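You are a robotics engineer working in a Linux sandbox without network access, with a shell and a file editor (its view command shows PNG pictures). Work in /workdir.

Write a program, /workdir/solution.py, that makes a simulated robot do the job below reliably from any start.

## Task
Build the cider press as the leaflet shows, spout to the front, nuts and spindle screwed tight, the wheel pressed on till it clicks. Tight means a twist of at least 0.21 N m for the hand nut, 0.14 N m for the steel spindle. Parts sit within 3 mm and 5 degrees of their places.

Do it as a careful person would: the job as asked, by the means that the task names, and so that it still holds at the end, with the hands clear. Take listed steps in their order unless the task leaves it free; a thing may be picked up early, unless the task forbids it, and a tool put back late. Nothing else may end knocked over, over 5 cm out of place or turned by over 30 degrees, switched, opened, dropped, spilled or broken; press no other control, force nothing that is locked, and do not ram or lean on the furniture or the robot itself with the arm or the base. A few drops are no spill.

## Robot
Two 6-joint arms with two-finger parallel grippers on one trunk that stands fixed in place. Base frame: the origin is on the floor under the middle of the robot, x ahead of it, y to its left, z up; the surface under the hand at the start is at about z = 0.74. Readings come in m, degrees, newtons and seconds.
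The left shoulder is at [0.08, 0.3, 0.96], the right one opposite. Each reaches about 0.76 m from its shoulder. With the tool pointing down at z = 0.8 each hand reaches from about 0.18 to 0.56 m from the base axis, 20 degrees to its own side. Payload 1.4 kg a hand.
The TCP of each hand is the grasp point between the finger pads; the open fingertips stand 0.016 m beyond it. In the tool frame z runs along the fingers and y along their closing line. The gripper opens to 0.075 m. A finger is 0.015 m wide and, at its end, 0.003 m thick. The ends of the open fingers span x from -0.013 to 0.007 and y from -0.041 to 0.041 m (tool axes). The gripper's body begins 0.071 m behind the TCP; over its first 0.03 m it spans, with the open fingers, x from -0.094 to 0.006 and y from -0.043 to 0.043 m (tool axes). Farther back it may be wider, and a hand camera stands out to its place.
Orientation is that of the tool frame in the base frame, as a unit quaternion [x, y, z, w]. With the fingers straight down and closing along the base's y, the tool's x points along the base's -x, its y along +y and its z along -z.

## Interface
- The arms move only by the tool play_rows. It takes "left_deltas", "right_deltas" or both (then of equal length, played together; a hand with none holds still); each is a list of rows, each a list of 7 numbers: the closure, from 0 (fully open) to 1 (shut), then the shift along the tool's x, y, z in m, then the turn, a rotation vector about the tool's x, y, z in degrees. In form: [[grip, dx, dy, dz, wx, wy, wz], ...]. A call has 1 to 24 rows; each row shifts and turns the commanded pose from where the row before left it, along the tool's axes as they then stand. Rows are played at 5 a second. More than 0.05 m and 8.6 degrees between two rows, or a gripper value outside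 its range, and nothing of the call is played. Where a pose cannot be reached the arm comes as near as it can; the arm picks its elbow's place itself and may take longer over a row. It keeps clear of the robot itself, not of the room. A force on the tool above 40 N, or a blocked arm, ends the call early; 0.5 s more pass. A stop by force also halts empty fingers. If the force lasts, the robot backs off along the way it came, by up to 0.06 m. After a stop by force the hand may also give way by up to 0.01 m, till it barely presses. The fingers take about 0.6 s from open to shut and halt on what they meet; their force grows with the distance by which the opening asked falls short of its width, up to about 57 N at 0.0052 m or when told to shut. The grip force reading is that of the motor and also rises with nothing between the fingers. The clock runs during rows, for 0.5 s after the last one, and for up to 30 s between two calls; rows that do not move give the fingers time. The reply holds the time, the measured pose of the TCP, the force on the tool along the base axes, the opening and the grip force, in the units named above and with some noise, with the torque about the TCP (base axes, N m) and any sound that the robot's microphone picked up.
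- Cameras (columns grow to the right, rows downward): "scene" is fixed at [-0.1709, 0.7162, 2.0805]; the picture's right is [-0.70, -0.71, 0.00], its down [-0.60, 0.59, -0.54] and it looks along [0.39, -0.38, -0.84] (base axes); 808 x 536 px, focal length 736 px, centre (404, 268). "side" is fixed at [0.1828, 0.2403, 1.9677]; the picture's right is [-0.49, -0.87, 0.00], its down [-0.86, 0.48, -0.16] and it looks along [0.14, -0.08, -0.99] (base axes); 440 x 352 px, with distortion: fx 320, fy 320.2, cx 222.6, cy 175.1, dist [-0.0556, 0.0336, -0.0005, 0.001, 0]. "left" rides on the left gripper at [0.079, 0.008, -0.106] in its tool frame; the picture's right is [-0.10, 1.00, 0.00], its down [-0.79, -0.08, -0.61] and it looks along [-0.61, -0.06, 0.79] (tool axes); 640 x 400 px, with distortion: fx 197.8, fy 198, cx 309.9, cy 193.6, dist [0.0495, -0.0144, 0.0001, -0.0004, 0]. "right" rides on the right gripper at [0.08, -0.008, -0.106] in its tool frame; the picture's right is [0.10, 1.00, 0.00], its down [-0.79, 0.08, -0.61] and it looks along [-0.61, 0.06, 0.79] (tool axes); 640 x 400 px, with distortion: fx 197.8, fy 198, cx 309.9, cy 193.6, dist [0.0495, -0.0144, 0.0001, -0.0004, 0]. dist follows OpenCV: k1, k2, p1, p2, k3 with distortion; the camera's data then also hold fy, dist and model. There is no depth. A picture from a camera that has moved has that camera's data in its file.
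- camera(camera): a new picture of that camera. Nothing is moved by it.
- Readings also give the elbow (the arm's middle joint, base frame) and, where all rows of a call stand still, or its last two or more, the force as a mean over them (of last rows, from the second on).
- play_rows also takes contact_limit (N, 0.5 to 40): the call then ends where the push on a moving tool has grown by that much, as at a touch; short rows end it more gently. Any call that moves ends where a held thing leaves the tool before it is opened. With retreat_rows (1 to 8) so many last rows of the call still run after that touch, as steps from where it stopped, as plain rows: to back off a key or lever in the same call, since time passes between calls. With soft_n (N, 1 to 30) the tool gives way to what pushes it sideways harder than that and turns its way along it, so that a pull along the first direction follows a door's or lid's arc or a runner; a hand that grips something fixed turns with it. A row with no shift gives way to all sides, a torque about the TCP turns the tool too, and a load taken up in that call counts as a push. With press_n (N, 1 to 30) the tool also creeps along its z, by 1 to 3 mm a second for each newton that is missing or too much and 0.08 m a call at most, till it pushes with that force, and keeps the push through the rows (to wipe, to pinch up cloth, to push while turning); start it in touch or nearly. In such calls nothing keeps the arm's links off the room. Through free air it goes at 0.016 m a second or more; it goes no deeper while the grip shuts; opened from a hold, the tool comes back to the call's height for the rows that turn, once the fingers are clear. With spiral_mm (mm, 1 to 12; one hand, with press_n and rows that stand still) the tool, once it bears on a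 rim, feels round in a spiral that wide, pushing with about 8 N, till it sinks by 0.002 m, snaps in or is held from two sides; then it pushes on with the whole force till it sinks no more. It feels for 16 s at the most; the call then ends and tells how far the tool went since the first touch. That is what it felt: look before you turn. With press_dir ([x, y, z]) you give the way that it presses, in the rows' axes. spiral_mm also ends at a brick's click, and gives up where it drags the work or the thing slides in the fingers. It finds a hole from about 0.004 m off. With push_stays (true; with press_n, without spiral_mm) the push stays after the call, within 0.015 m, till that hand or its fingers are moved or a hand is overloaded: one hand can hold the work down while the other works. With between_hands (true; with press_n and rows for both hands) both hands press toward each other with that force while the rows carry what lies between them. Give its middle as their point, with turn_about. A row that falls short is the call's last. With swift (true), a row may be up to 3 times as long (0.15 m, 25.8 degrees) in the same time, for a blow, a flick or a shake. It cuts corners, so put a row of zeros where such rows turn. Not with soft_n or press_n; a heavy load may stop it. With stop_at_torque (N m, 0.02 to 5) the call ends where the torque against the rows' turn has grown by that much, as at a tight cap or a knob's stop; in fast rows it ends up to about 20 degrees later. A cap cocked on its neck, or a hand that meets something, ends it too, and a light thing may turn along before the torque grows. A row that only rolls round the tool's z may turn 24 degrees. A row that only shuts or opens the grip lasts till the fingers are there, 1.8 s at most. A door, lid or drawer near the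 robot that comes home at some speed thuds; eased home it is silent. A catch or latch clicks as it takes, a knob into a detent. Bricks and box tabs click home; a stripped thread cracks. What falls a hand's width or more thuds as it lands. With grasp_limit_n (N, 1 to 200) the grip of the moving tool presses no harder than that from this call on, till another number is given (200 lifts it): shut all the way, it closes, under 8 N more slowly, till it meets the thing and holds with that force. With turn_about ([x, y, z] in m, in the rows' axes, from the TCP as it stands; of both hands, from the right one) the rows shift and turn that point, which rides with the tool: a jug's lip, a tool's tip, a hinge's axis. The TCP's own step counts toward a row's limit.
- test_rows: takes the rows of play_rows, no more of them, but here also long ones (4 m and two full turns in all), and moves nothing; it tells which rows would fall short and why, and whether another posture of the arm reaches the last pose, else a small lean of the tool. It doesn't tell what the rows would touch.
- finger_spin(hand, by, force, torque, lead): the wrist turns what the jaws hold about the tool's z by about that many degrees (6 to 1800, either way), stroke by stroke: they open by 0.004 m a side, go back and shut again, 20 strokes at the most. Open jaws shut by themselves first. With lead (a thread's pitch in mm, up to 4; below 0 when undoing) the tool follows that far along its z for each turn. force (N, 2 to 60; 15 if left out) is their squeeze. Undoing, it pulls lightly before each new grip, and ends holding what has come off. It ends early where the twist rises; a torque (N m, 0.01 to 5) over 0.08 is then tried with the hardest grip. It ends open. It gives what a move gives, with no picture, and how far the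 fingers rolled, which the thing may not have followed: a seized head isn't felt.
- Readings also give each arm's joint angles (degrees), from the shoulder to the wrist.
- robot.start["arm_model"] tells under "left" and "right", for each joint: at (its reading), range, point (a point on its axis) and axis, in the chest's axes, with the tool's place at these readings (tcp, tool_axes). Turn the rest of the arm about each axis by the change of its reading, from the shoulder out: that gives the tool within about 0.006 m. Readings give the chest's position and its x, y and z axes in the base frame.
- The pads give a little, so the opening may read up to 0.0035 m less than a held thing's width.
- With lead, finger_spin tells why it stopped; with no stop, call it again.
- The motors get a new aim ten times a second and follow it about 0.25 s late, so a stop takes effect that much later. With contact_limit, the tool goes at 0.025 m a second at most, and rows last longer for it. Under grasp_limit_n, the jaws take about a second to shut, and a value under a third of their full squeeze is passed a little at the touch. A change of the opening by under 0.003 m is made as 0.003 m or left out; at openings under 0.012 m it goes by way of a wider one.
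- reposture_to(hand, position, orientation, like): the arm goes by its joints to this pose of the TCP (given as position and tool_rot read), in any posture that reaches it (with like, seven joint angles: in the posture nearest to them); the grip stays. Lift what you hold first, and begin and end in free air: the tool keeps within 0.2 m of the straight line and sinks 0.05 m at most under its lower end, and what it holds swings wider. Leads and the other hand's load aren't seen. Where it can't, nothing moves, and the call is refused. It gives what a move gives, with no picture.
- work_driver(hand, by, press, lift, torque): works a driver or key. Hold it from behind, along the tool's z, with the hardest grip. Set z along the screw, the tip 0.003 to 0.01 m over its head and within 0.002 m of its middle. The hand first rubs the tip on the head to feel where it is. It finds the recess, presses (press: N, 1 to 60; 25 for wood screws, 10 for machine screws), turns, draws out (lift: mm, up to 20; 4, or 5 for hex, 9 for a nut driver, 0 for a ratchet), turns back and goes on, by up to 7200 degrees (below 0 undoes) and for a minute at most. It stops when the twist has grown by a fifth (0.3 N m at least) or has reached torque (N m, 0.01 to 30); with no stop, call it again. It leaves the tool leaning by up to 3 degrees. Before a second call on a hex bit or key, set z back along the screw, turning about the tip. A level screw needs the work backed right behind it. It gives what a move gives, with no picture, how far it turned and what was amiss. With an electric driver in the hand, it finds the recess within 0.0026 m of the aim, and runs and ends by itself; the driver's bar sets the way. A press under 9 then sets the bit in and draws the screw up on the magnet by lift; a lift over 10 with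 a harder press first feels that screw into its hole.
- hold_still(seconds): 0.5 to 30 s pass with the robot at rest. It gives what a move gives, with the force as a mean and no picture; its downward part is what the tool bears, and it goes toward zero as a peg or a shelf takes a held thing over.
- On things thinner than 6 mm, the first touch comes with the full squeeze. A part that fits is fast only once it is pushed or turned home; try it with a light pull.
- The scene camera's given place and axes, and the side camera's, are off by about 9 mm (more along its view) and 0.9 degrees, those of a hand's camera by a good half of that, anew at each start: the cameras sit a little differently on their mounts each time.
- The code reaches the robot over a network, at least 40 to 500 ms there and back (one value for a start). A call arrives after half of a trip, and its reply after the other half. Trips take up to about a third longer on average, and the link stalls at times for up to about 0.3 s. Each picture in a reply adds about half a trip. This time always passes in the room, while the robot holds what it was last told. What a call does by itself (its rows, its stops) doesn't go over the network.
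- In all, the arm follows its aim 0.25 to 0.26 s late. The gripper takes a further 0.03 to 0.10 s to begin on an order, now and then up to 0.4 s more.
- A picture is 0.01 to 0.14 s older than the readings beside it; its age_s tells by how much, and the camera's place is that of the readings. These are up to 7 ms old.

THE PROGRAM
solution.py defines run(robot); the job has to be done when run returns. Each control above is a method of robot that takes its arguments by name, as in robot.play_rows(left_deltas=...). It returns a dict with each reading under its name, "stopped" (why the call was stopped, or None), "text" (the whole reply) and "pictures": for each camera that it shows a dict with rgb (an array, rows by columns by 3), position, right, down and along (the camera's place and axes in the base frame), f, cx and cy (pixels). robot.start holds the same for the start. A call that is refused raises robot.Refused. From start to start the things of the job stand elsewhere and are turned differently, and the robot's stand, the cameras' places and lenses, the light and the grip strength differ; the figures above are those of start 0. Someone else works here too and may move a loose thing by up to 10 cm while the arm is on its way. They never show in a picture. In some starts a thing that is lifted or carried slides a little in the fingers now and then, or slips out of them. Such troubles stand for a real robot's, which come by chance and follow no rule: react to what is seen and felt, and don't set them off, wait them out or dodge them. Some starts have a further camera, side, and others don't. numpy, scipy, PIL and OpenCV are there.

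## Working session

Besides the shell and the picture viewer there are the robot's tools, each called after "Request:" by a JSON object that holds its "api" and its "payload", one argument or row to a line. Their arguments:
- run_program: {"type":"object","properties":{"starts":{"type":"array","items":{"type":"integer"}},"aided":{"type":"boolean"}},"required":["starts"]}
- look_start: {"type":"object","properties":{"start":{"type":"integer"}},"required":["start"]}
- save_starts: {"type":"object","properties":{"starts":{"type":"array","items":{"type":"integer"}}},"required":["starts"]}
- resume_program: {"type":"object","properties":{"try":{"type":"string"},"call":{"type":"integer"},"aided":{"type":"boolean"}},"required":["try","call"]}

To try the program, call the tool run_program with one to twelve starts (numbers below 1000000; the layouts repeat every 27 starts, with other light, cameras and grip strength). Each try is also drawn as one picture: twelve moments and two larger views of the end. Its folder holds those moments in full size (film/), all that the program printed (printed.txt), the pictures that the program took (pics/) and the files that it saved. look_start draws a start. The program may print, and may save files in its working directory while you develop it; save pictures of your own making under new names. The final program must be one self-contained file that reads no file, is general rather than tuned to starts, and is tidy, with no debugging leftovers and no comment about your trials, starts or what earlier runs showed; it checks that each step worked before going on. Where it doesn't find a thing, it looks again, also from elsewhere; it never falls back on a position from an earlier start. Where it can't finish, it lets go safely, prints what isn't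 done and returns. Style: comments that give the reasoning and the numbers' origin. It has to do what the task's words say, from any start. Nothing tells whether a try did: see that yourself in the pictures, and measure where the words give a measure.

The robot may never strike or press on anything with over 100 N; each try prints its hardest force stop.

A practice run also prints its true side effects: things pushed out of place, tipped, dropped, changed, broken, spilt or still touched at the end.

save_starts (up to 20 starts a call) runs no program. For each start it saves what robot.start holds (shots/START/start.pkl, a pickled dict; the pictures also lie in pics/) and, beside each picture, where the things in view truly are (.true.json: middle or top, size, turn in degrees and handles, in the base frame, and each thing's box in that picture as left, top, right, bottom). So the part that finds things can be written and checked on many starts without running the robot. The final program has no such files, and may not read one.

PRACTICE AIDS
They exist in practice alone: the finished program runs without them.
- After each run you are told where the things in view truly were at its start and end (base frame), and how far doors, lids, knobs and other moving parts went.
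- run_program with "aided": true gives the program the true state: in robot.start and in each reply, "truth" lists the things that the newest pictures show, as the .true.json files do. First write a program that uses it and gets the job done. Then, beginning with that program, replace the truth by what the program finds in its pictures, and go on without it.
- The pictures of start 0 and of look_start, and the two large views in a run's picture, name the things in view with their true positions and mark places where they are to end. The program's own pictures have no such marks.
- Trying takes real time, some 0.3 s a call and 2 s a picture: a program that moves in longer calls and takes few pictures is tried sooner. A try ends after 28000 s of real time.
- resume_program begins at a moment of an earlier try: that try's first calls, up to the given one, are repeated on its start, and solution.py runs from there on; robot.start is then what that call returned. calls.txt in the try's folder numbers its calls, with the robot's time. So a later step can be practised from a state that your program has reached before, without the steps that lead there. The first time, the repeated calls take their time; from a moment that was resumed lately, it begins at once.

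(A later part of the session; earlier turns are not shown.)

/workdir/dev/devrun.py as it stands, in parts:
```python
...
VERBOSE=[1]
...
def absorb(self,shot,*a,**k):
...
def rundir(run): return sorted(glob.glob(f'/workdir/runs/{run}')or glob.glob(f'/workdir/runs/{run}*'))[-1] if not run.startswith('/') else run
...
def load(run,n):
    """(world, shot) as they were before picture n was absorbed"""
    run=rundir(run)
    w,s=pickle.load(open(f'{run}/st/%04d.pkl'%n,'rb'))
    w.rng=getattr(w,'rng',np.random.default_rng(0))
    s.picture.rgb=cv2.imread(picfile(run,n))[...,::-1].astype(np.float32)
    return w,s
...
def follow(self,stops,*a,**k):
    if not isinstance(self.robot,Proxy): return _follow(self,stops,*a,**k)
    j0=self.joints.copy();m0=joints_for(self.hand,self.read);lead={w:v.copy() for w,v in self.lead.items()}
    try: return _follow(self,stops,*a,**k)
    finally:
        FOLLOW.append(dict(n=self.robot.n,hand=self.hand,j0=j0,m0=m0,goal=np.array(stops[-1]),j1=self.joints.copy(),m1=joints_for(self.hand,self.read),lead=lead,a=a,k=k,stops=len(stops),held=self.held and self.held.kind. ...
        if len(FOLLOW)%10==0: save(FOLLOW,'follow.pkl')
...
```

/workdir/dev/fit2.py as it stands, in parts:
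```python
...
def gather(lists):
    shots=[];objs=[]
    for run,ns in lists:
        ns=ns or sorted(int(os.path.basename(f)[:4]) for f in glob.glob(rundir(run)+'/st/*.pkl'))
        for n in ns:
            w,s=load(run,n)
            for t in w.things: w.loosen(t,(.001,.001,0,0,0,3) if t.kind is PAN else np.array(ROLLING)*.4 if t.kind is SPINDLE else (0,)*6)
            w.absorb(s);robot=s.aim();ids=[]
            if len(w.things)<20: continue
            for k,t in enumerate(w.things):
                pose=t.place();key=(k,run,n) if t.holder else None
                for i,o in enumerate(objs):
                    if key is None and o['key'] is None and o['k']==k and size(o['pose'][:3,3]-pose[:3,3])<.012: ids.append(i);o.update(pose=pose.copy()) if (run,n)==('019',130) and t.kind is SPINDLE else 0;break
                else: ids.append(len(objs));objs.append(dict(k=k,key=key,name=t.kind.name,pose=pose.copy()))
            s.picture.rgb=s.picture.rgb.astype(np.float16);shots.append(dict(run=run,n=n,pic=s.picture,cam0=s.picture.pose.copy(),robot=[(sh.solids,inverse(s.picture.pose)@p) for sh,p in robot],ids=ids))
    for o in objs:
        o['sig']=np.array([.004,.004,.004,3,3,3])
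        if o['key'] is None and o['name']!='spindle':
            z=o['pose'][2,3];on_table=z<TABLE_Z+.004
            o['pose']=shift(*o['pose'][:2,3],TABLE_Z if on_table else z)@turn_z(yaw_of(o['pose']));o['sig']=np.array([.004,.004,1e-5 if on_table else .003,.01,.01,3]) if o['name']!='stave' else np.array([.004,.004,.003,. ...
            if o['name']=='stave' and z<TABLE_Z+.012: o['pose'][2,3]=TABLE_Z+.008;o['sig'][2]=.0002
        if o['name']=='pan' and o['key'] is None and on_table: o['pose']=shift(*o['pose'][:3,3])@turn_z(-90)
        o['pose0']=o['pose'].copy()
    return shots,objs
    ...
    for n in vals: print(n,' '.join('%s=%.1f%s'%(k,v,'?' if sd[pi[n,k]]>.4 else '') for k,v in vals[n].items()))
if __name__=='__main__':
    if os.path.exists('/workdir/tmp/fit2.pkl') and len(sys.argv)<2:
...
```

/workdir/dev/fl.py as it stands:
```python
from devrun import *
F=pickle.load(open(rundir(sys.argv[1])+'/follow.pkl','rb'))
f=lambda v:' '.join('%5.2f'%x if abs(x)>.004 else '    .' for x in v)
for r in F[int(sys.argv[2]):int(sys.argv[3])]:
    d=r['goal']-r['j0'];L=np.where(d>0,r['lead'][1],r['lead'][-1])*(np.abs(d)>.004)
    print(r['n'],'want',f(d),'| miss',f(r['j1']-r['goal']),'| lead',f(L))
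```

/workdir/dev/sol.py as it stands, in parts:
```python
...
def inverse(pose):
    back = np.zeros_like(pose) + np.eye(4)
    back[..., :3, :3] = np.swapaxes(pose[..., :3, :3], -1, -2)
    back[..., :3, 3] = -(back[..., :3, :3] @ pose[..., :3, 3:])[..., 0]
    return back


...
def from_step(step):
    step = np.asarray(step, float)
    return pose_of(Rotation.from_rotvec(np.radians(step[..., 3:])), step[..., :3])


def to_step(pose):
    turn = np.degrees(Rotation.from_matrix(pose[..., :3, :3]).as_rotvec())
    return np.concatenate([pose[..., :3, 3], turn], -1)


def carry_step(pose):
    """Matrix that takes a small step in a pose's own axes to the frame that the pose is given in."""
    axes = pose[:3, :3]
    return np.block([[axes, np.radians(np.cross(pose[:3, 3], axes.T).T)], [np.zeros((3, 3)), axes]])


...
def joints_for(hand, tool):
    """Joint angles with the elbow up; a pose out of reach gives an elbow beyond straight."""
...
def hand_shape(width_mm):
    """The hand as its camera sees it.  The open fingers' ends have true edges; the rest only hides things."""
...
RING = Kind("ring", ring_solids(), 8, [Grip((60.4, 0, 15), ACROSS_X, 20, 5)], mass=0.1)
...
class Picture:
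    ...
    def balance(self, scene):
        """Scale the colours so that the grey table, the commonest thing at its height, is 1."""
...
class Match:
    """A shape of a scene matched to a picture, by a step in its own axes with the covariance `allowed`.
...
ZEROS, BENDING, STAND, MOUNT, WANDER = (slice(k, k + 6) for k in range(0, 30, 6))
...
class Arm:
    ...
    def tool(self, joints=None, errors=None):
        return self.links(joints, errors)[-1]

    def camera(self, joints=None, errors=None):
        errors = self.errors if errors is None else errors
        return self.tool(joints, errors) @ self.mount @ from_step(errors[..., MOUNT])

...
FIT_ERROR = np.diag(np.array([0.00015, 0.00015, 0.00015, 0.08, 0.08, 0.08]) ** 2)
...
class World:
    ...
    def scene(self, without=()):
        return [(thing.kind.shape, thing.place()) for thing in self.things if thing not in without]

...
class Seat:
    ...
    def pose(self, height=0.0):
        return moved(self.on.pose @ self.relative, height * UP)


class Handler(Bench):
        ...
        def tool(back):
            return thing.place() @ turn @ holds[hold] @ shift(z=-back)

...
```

View /workdir/tmp/a.png

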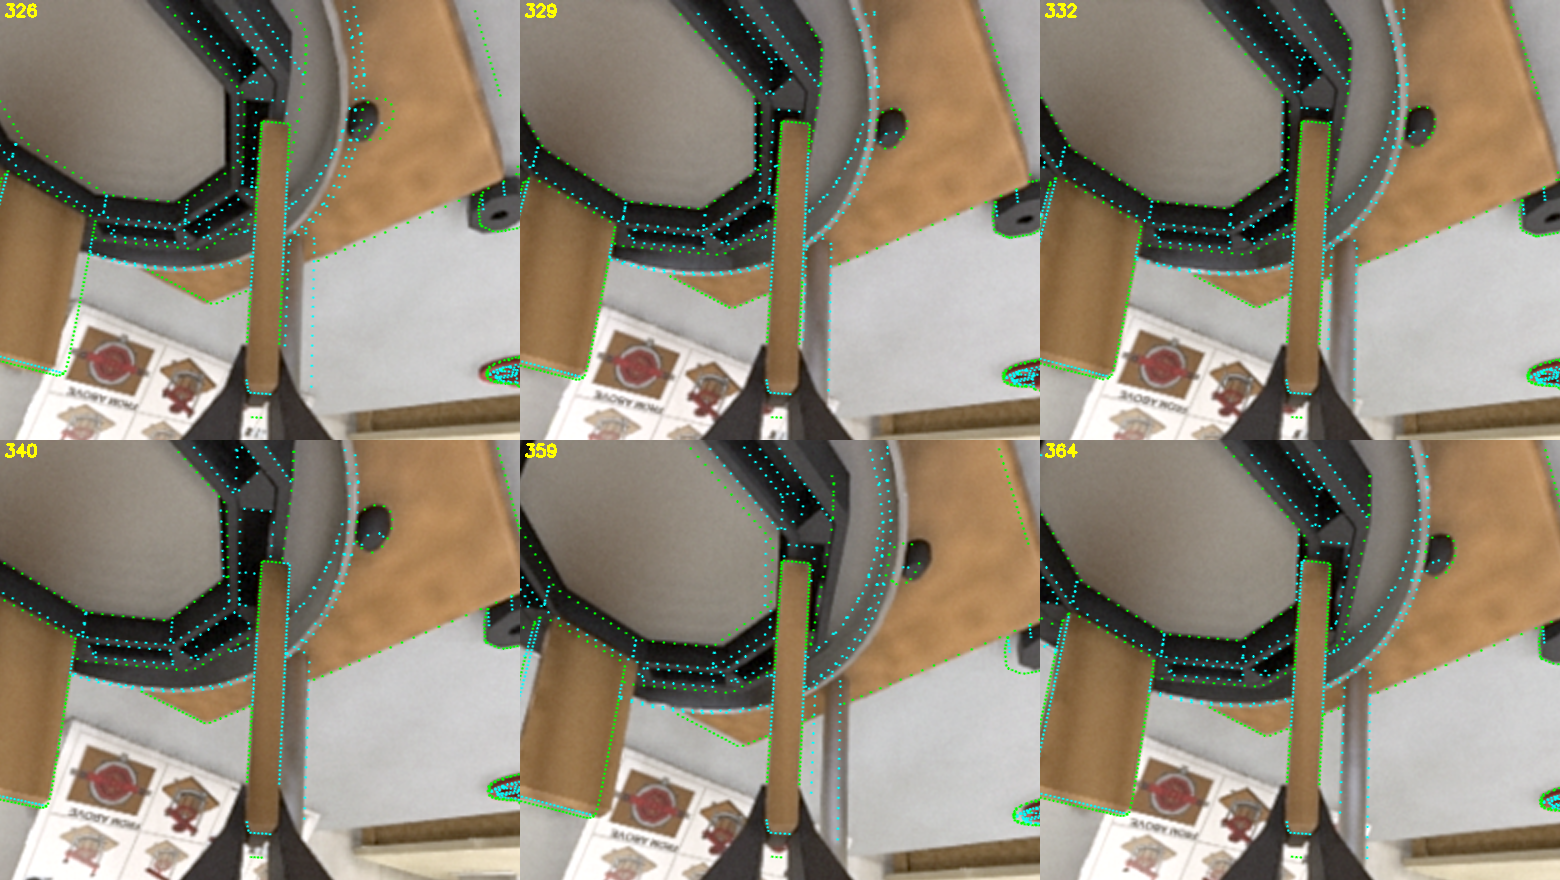

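```bash
cd /workdir/dev; cat > play.py <<'E'
from devrun import *
VERBOSE[0]=0
def study(run,ref,ns=None):
    ns=ns or sorted(int(os.path.basename(f)[:4]) for f in glob.glob(rundir(run)+'/st/*.pkl'))
    F=pickle.load(open(rundir(run)+'/follow.pkl','rb'));W,s0=load(run,ref);W.absorb(s0);A=s0.arm;err=A.errors.copy();err[WANDER]=0;out=[]
    for n in ns:
        w,s=load(run,n)
        if s.arm.hand!=A.hand: continue
        m=joints_for(A.hand,s.arm.read);A.errors=err.copy();A.held=W.things[w.things.index(s.arm.held)] if s.arm.held else None
        if A.held: A.held.pose=s.arm.held.pose;A.held.holder=A
        A.joints=m;pic=s.picture;pic.pose=A.camera(m);scene=W.scene();k=0;scene+=[(hand_shape(s.width),A.tool(m))];pic.balance(scene)
        sl=np.array([to_step(inverse(pic.pose)@A.camera(m+.01*np.eye(6)[j]))/.01 for j in range(6)]).T
        C=sl@np.diag(np.array([.4,.15,.15,.3,.4,.4])**2)@sl.T+FIT_ERROR
        for th in [W.things[0]]+[t for t in W.things if t.kind in(RING,) or t.seated]:
            tie=-carry_step(inverse(th.pose)@pic.pose);al=tie@C@tie.T;mt=Match(pic,scene,W.things.index(th),1.5*al+4*FIT_ERROR,W.rng)
            if mt.share<.5: continue
            e=np.linalg.inv(np.eye(6)+mt.firm@FIT_ERROR);g=C@tie.T@np.linalg.inv(np.eye(6)+e@mt.firm@al)@e;d=g@mt.pull;C=C-g@mt.firm@tie@C;pic.pose=pic.pose@from_step(d);scene[-1]=(scene[-1][0],pic.pose@inverse(A.mount@from_step(err[MOUNT])))
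        dq=np.linalg.solve(sl,to_step(inverse(A.camera(m))@pic.pose));last=np.zeros(6)
        for r in F:
            if r['n']<n and r['hand']==A.hand: last=np.where(np.abs(r['m1']-r['m0'])>.1,r['m1']-r['m0'],last)
        f=lambda v:' '.join('%5.2f'%x for x in v);print(n,'link-motor',f(dq),'| motor',f(m-joints_for(A.hand,s0.arm.read)),'| last',f(last))
if __name__=='__main__': study(sys.argv[1],int(sys.argv[2]))
E
python play.py 020 253; python fl.py 020 68 100 | cut -c1-150
```

```text
229 link-motor -0.18  0.01 -0.06  0.11 -0.00 -0.00 | motor  0.11 -9.97 20.80 -17.32  0.07  0.17 | last  0.00  0.00  0.00  0.00  0.00  0.00
234 link-motor  0.08 -0.04 -0.01  0.16  0.11  0.01 | motor  0.45 -2.59  5.24 -3.53  0.00  0.03 | last  0.31 -0.25  0.50 -0.32 -0.14 -0.18
241 link-motor  0.03 -0.06 -0.01  0.25  0.04 -0.02 | motor  0.11 -1.83  4.25 -2.69  0.04  0.05 | last  0.68  0.31 -0.64  0.34  0.13 -0.18
246 link-motor  0.13 -0.09  0.02  0.25  0.15  0.07 | motor -0.06 -1.03  1.97 -1.08 -0.09 -0.03 | last  0.38  0.11 -0.19 -0.13 -0.17 -0.18
249 link-motor  0.09 -0.11  0.07  0.21  0.12  0.06 | motor -0.03 -0.66  1.60 -0.84 -0.06 -0.01 | last  0.38  0.37 -0.36  0.24 -0.17 -0.18
253 link-motor  0.05 -0.10  0.06  0.22  0.07  0.06 | motor  0.00  0.00  0.00  0.00  0.00  0.00 | last  0.38  0.64 -0.61  0.36  0.14 -0.18
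258 link-motor -0.02  0.04 -0.12  0.21 -0.10 -0.17 | motor  0.12 -2.72  9.71 -8.47  0.38  0.29 | last  0.38 -3.78  9.34 -7.77  0.12  0.11
260 link-motor -0.02  0.07 -0.16  0.13 -0.09 -0.16 | motor  0.07 -2.57  5.94 -4.08  0.28  0.26 | last  0.38  0.15 -3.77  4.39 -0.10  0.11
264 link-motor -0.01 -0.00 -0.07  0.23 -0.08 -0.19 | motor  0.05  0.46 -0.74  0.48  0.26  0.24 | last  0.38 -0.30  0.46 -0.32 -0.10  0.11
269 link-motor -0.05 -0.07  0.04  0.20 -0.12 -0.21 | motor  0.08  0.94 -1.88  1.41  0.30  0.31 | last  0.38 -0.11  0.49 -0.12 -0.10  0.13
271 link-motor -0.02 -0.07  0.04  0.28 -0.06 -0.11 | motor  0.06  1.64 -3.06  2.18  0.28  0.23 | last  0.38  0.69 -1.18  0.77 -0.10  0.13
273 link-motor  0.02 -0.05 -0.00  0.27 -0.02 -0.13 | motor  0.00  1.68 -3.62  2.26  0.20  0.26 | last  0.38  0.69 -0.56  0.77 -0.10  0.13
278 link-motor -0.02 -0.05  0.05  0.26 -0.03 -0.07 | motor  0.04  2.21 -3.72  2.33  0.21  0.19 | last  0.38  0.19 -0.42  0.20 -0.10  0.13
284 link-motor  0.02 -0.06  0.13  0.09 -0.01 -0.26 | motor  0.20 -1.49  6.86 -6.52  0.63  0.61 | last  0.38 -4.10 10.78 -8.56  0.31  0.34
286 link-motor -0.02  0.09  0.04  0.11 -0.09 -0.36 | motor  0.19 -1.22  2.17 -1.73  0.60  0.66 | last  0.38  0.27 -4.69  4.79  0.31  0.34
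291 link-motor -0.11 -0.06  0.11  0.14 -0.06 -0.29 | motor  0.31  1.05 -1.96  1.59  0.62  0.60 | last  0.11  0.51  0.18 -0.22  0.31  0.34
295 link-motor -0.08 -0.10  0.11  0.26 -0.01 -0.27 | motor  0.27  1.51 -3.16  2.44  0.55  0.58 | last  0.11 -0.30  0.50 -0.36  0.31 -0.12
300 link-motor -0.06  0.02  0.05  0.06  0.18 -0.06 | motor  0.20 -1.37  6.51 -6.11  0.38  0.47 | last  0.11 -4.34  9.46 -7.01 -0.29 -0.50
302 link-motor -0.12 -0.01  0.02  0.19  0.09 -0.12 | motor  0.21 -1.25  2.18 -1.28  0.37  0.54 | last  0.11  0.12 -4.33  4.83 -0.29 -0.50
311 link-motor -0.21 -0.08  0.03  0.35 -0.08 -0.03 | motor  0.30  3.28 -5.49  3.59  0.40  0.49 | last  0.12  0.66 -0.57  0.54  0.16 -0.11
317 link-motor -0.33 -0.04 -0.05  0.41 -0.23 -0.12 | motor  0.30  3.97 -8.19  5.39  0.52  0.57 | last -0.45 -0.77  1.76 -1.00  0.10 -0.11
326 link-motor  0.01 -0.11  0.06  0.30 -0.10 -0.10 | motor  0.68  3.73 -7.48  4.67  0.35  0.57 | last  0.45  0.25 -0.52  0.39 -0.14  0.13
329 link-motor -0.33 -0.06 -0.02  0.32 -0.37 -0.07 | motor  0.61  3.24 -6.55  4.60  0.54  0.50 | last -0.14 -0.58 -0.13  0.47 -0.14  0.13
332 link-motor -0.29 -0.02 -0.03  0.29 -0.29 -0.03 | motor  0.26  3.21 -6.54  4.47  0.48  0.49 | last -0.27 -0.58 -0.12  0.47 -0.14  0.13
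340 link-motor -0.09 -0.02 -0.13  0.22 -0.19  0.05 | motor  0.83 -1.60  5.08 -6.92  0.82  0.99 | last  0.19 -5.66 12.22 -9.08 -0.11 -0.32
342 link-motor -0.17  0.02 -0.16  0.31 -0.22  0.00 | motor  0.92 -1.54  3.76 -5.13  0.87  1.00 | last  0.19 -5.66 -1.32  1.79 -0.11 -0.32
344 link-motor -0.31 -0.18  0.12  0.52 -0.13 -0.06 | motor -0.21  3.14 -6.48  4.49  0.76  1.00 | last -1.13  4.68 -10.24  9.62 -0.11 -0.32
346 link-motor -0.35 -0.24  0.14  0.56 -0.46 -0.09 | motor  0.75  3.75 -7.20  4.73  1.24  0.96 | last  0.96  0.61 -0.72  0.24  0.48 -0.32
355 link-motor -0.20 -0.19  0.10  0.48 -0.55 -0.10 | motor  0.50  3.85 -8.17  4.89  1.11  1.02 | last  0.66  0.38 -1.44  0.43 -0.25 -0.11
359 link-motor -0.49 -0.19  0.15  0.34 -0.58 -0.11 | motor -0.06  3.74 -7.51  4.71  1.18  1.03 | last -0.44  0.40 -0.81  0.52 -0.25 -0.11
364 link-motor -0.42 -0.21  0.08  0.30 -0.35 -0.10 | motor -0.11 -2.29  5.50 -4.91  0.80  0.69 | last -0.44 -5.84 12.40 -8.71 -0.29 -0.51
321 want     .     .  0.60     .     .     . | miss     . -0.34  0.10 -0.32     .     . | lead     .     .  2.42     .     .     .
322 want     .  0.47 -0.88  0.84     .     . | miss     .  0.07 -0.21 -0.26     .     . | lead     .  1.60 -1.05  1.04     .     .
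323 want     .     .  0.61     .     .     . | miss     . -0.64  0.62 -0.61     .     . | lead     .     .  2.37     .     .     .
324 want     .  0.57 -1.02  0.87     .     . | miss     . -0.11  0.12 -0.56     .     . | lead     .  1.57 -0.95  1.16     .     .
325 want     .     .  0.71     .     .     . | miss     .  0.25 -1.23  0.39     .     . | lead     .     .  2.09     .     .     .
327 want -0.07 -0.29  0.73     .     .     . | miss  0.07 -0.29  0.33 -0.43     .     . | lead -0.75 -2.47  2.41     .     .     .
328 want     .  0.65 -1.07  0.92     .     . | miss     . -0.56  0.94 -0.57     .     . | lead     .  1.62 -1.00  1.47     .     .
330 want -0.18     .     .     .     .     . | miss  0.09 -0.06  0.13     .     .     . | lead -0.84     .     .     .     .     .
331 want -0.09  0.26 -0.37     .     .     . | miss  0.01 -0.23  0.24     .     .     . | lead -0.88  1.93 -1.38     .     .     .
333 want  0.11     .     .     .     .     . | miss -0.11 -0.40  0.92 -0.59     .     . | lead  0.75     .     .     .     .     .
334 want  0.11  0.88 -1.70  1.05     .     . | miss -0.09 -0.16  0.01  0.06  0.02 -0.01 | lead  0.86  2.10 -1.55  1.79     .     .
335 want  0.10     .     .     .     .     . | miss  0.09  0.32 -0.64  0.43  0.03     . | lead  0.96     .     .     .     .     .
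336 want     .  0.67     .     .     .     . | miss     . -0.91  0.07 -0.26     . -0.06 | lead     .  2.17     .     .     .     .
337 want  0.01  0.48  1.70 -1.74  0.40  0.42 | miss  0.01 -0.03 -0.96 -1.26 -0.13  0.35 | lead  0.92  2.17  2.26 -1.60  0.92  0.86
339 want  0.05 -5.07 12.71 -7.38  0.27 -0.36 | miss -0.04 -0.59 -0.49 -1.70 -0.25  0.16 | lead  0.92 -2.34  2.26 -1.60  0.92 -0.83
341 want     . -0.05 -0.69  0.74     .     . | miss  0.08  0.11 -0.63  0.93     .     . | lead     . -2.34 -1.55  1.76     .     .
343 want -0.75  4.61 -9.80  9.38     .     . | miss -0.04  0.07 -0.44  0.24     .     . | lead -0.88  2.17 -1.55  1.76     .     .
345 want  0.50  0.44 -0.54     .     .     . | miss  0.12  0.17 -0.18  0.24  0.29 -0.02 | lead  0.92  2.14 -1.36     .     .     .
347 want -0.27     .     .     .     .     . | miss  0.22 -0.18  0.36 -0.01     .     . | lead -0.86     .     .     .     .     .
348 want -0.22     . -0.49     .     .     . | miss  0.16 -0.17  0.75 -0.20     .     . | lead -1.02     . -1.28     .     .     .
349 want -0.16     . -0.45     .     .     . | miss  0.09  0.04  0.36     .     .  0.01 | lead -1.16     . -1.59     .     .     .
350 want -0.09     . -0.36     .     .     . | miss -0.22  0.10 -0.29     .     .     . | lead -1.20     . -1.81     .     .     .
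351 want  0.22     .  0.29     .     .     . | miss  0.33  0.02 -0.27     .     .     . | lead  0.87     .  2.26     .     .     .
352 want -0.33     .     .     .     .     . | miss -0.28  0.20 -0.42  0.19     .     . | lead -1.10     .     .     .     .     .
353 want  0.28     .  0.41     .     .     . | miss  0.04 -0.28  0.59 -0.12     .     . | lead  0.72     .  2.44     .     .     .
354 want     .     . -0.41     .     .     . | miss     .  0.38 -1.03  0.31     .     . | lead     .     . -1.68     .     .     .
356 want -0.27 -0.50  1.72 -0.77     .     . | miss -0.09  0.10 -0.52  0.44     .     . | lead -0.97 -2.34  2.18 -1.60     .     .
357 want  0.09     .     .     .     .     . | miss  0.14 -0.11  0.27 -0.25     .     . | lead  0.70     .     .     .     .     .
358 want -0.14     .     .     .     .     . | miss  0.04  0.40 -0.81  0.40     .     . | lead -0.93     .     .     .     .     .
360 want     .  0.65     .     .     .     . | miss     . -0.69  0.21 -0.24     .  0.03 | lead     .  2.06     .     .     .     .
361 want -0.02  0.34  1.34 -1.44 -0.23 -0.29 | miss -0.01 -0.49 -0.94  0.88  0.16 -0.10 | lead -0.95  2.06  2.41 -1.80 -1.47 -0.83
363 want  0.06 -4.58 12.63 -9.50 -0.05  0.09 | miss -0.08 -1.26 -0.24  0.80 -0.02 -0.09 | lead  0.64 -2.39  2.41 -1.80 -1.47  0.86
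```

```bash
cd /workdir; wc -l dev/src/*.py; ls dev runs
```

```text
  253 dev/src/10_geometry.py
  113 dev/src/20_robot.py
   99 dev/src/30_parts.py
  252 dev/src/40_vision.py
  205 dev/src/50_arm.py
  191 dev/src/60_world.py
  103 dev/src/65_search.py
  119 dev/src/70_routes.py
   58 dev/src/75_holds.py
   94 dev/src/80_survey.py
  119 dev/src/85_handling.py
 1606 total
dev:
__pycache__
ba.py
ba0.pkl
ba1.pkl
ba2.pkl
ba3.pkl
build.py
cal0.pkl
cl.py
devrun.py
errm.py
exp.py
fit2.py
fl.py
fv.py
ideal.py
k0.py
layouts.py
lib0.py
play.py
sh.py
shapes0.py
sol.py
sol0.py
sol1.py
src
t1.py
t10.py
t11.py
t12.py
t13.py
t2.py
t3.py
t4.py
t5.py
t6.py
t7.py
t8.py
t9.py

runs:
003_start10
004_start11
004_start16
005_start0
006_start0
007_start0
007_start8
008_start0
009_start0
010_start0
010_start13
011_start0
011_start13
012_start0
013_start0
014_start0
015_start0
016_start0
017_start0
018_start0
019_start0
020_start0
```

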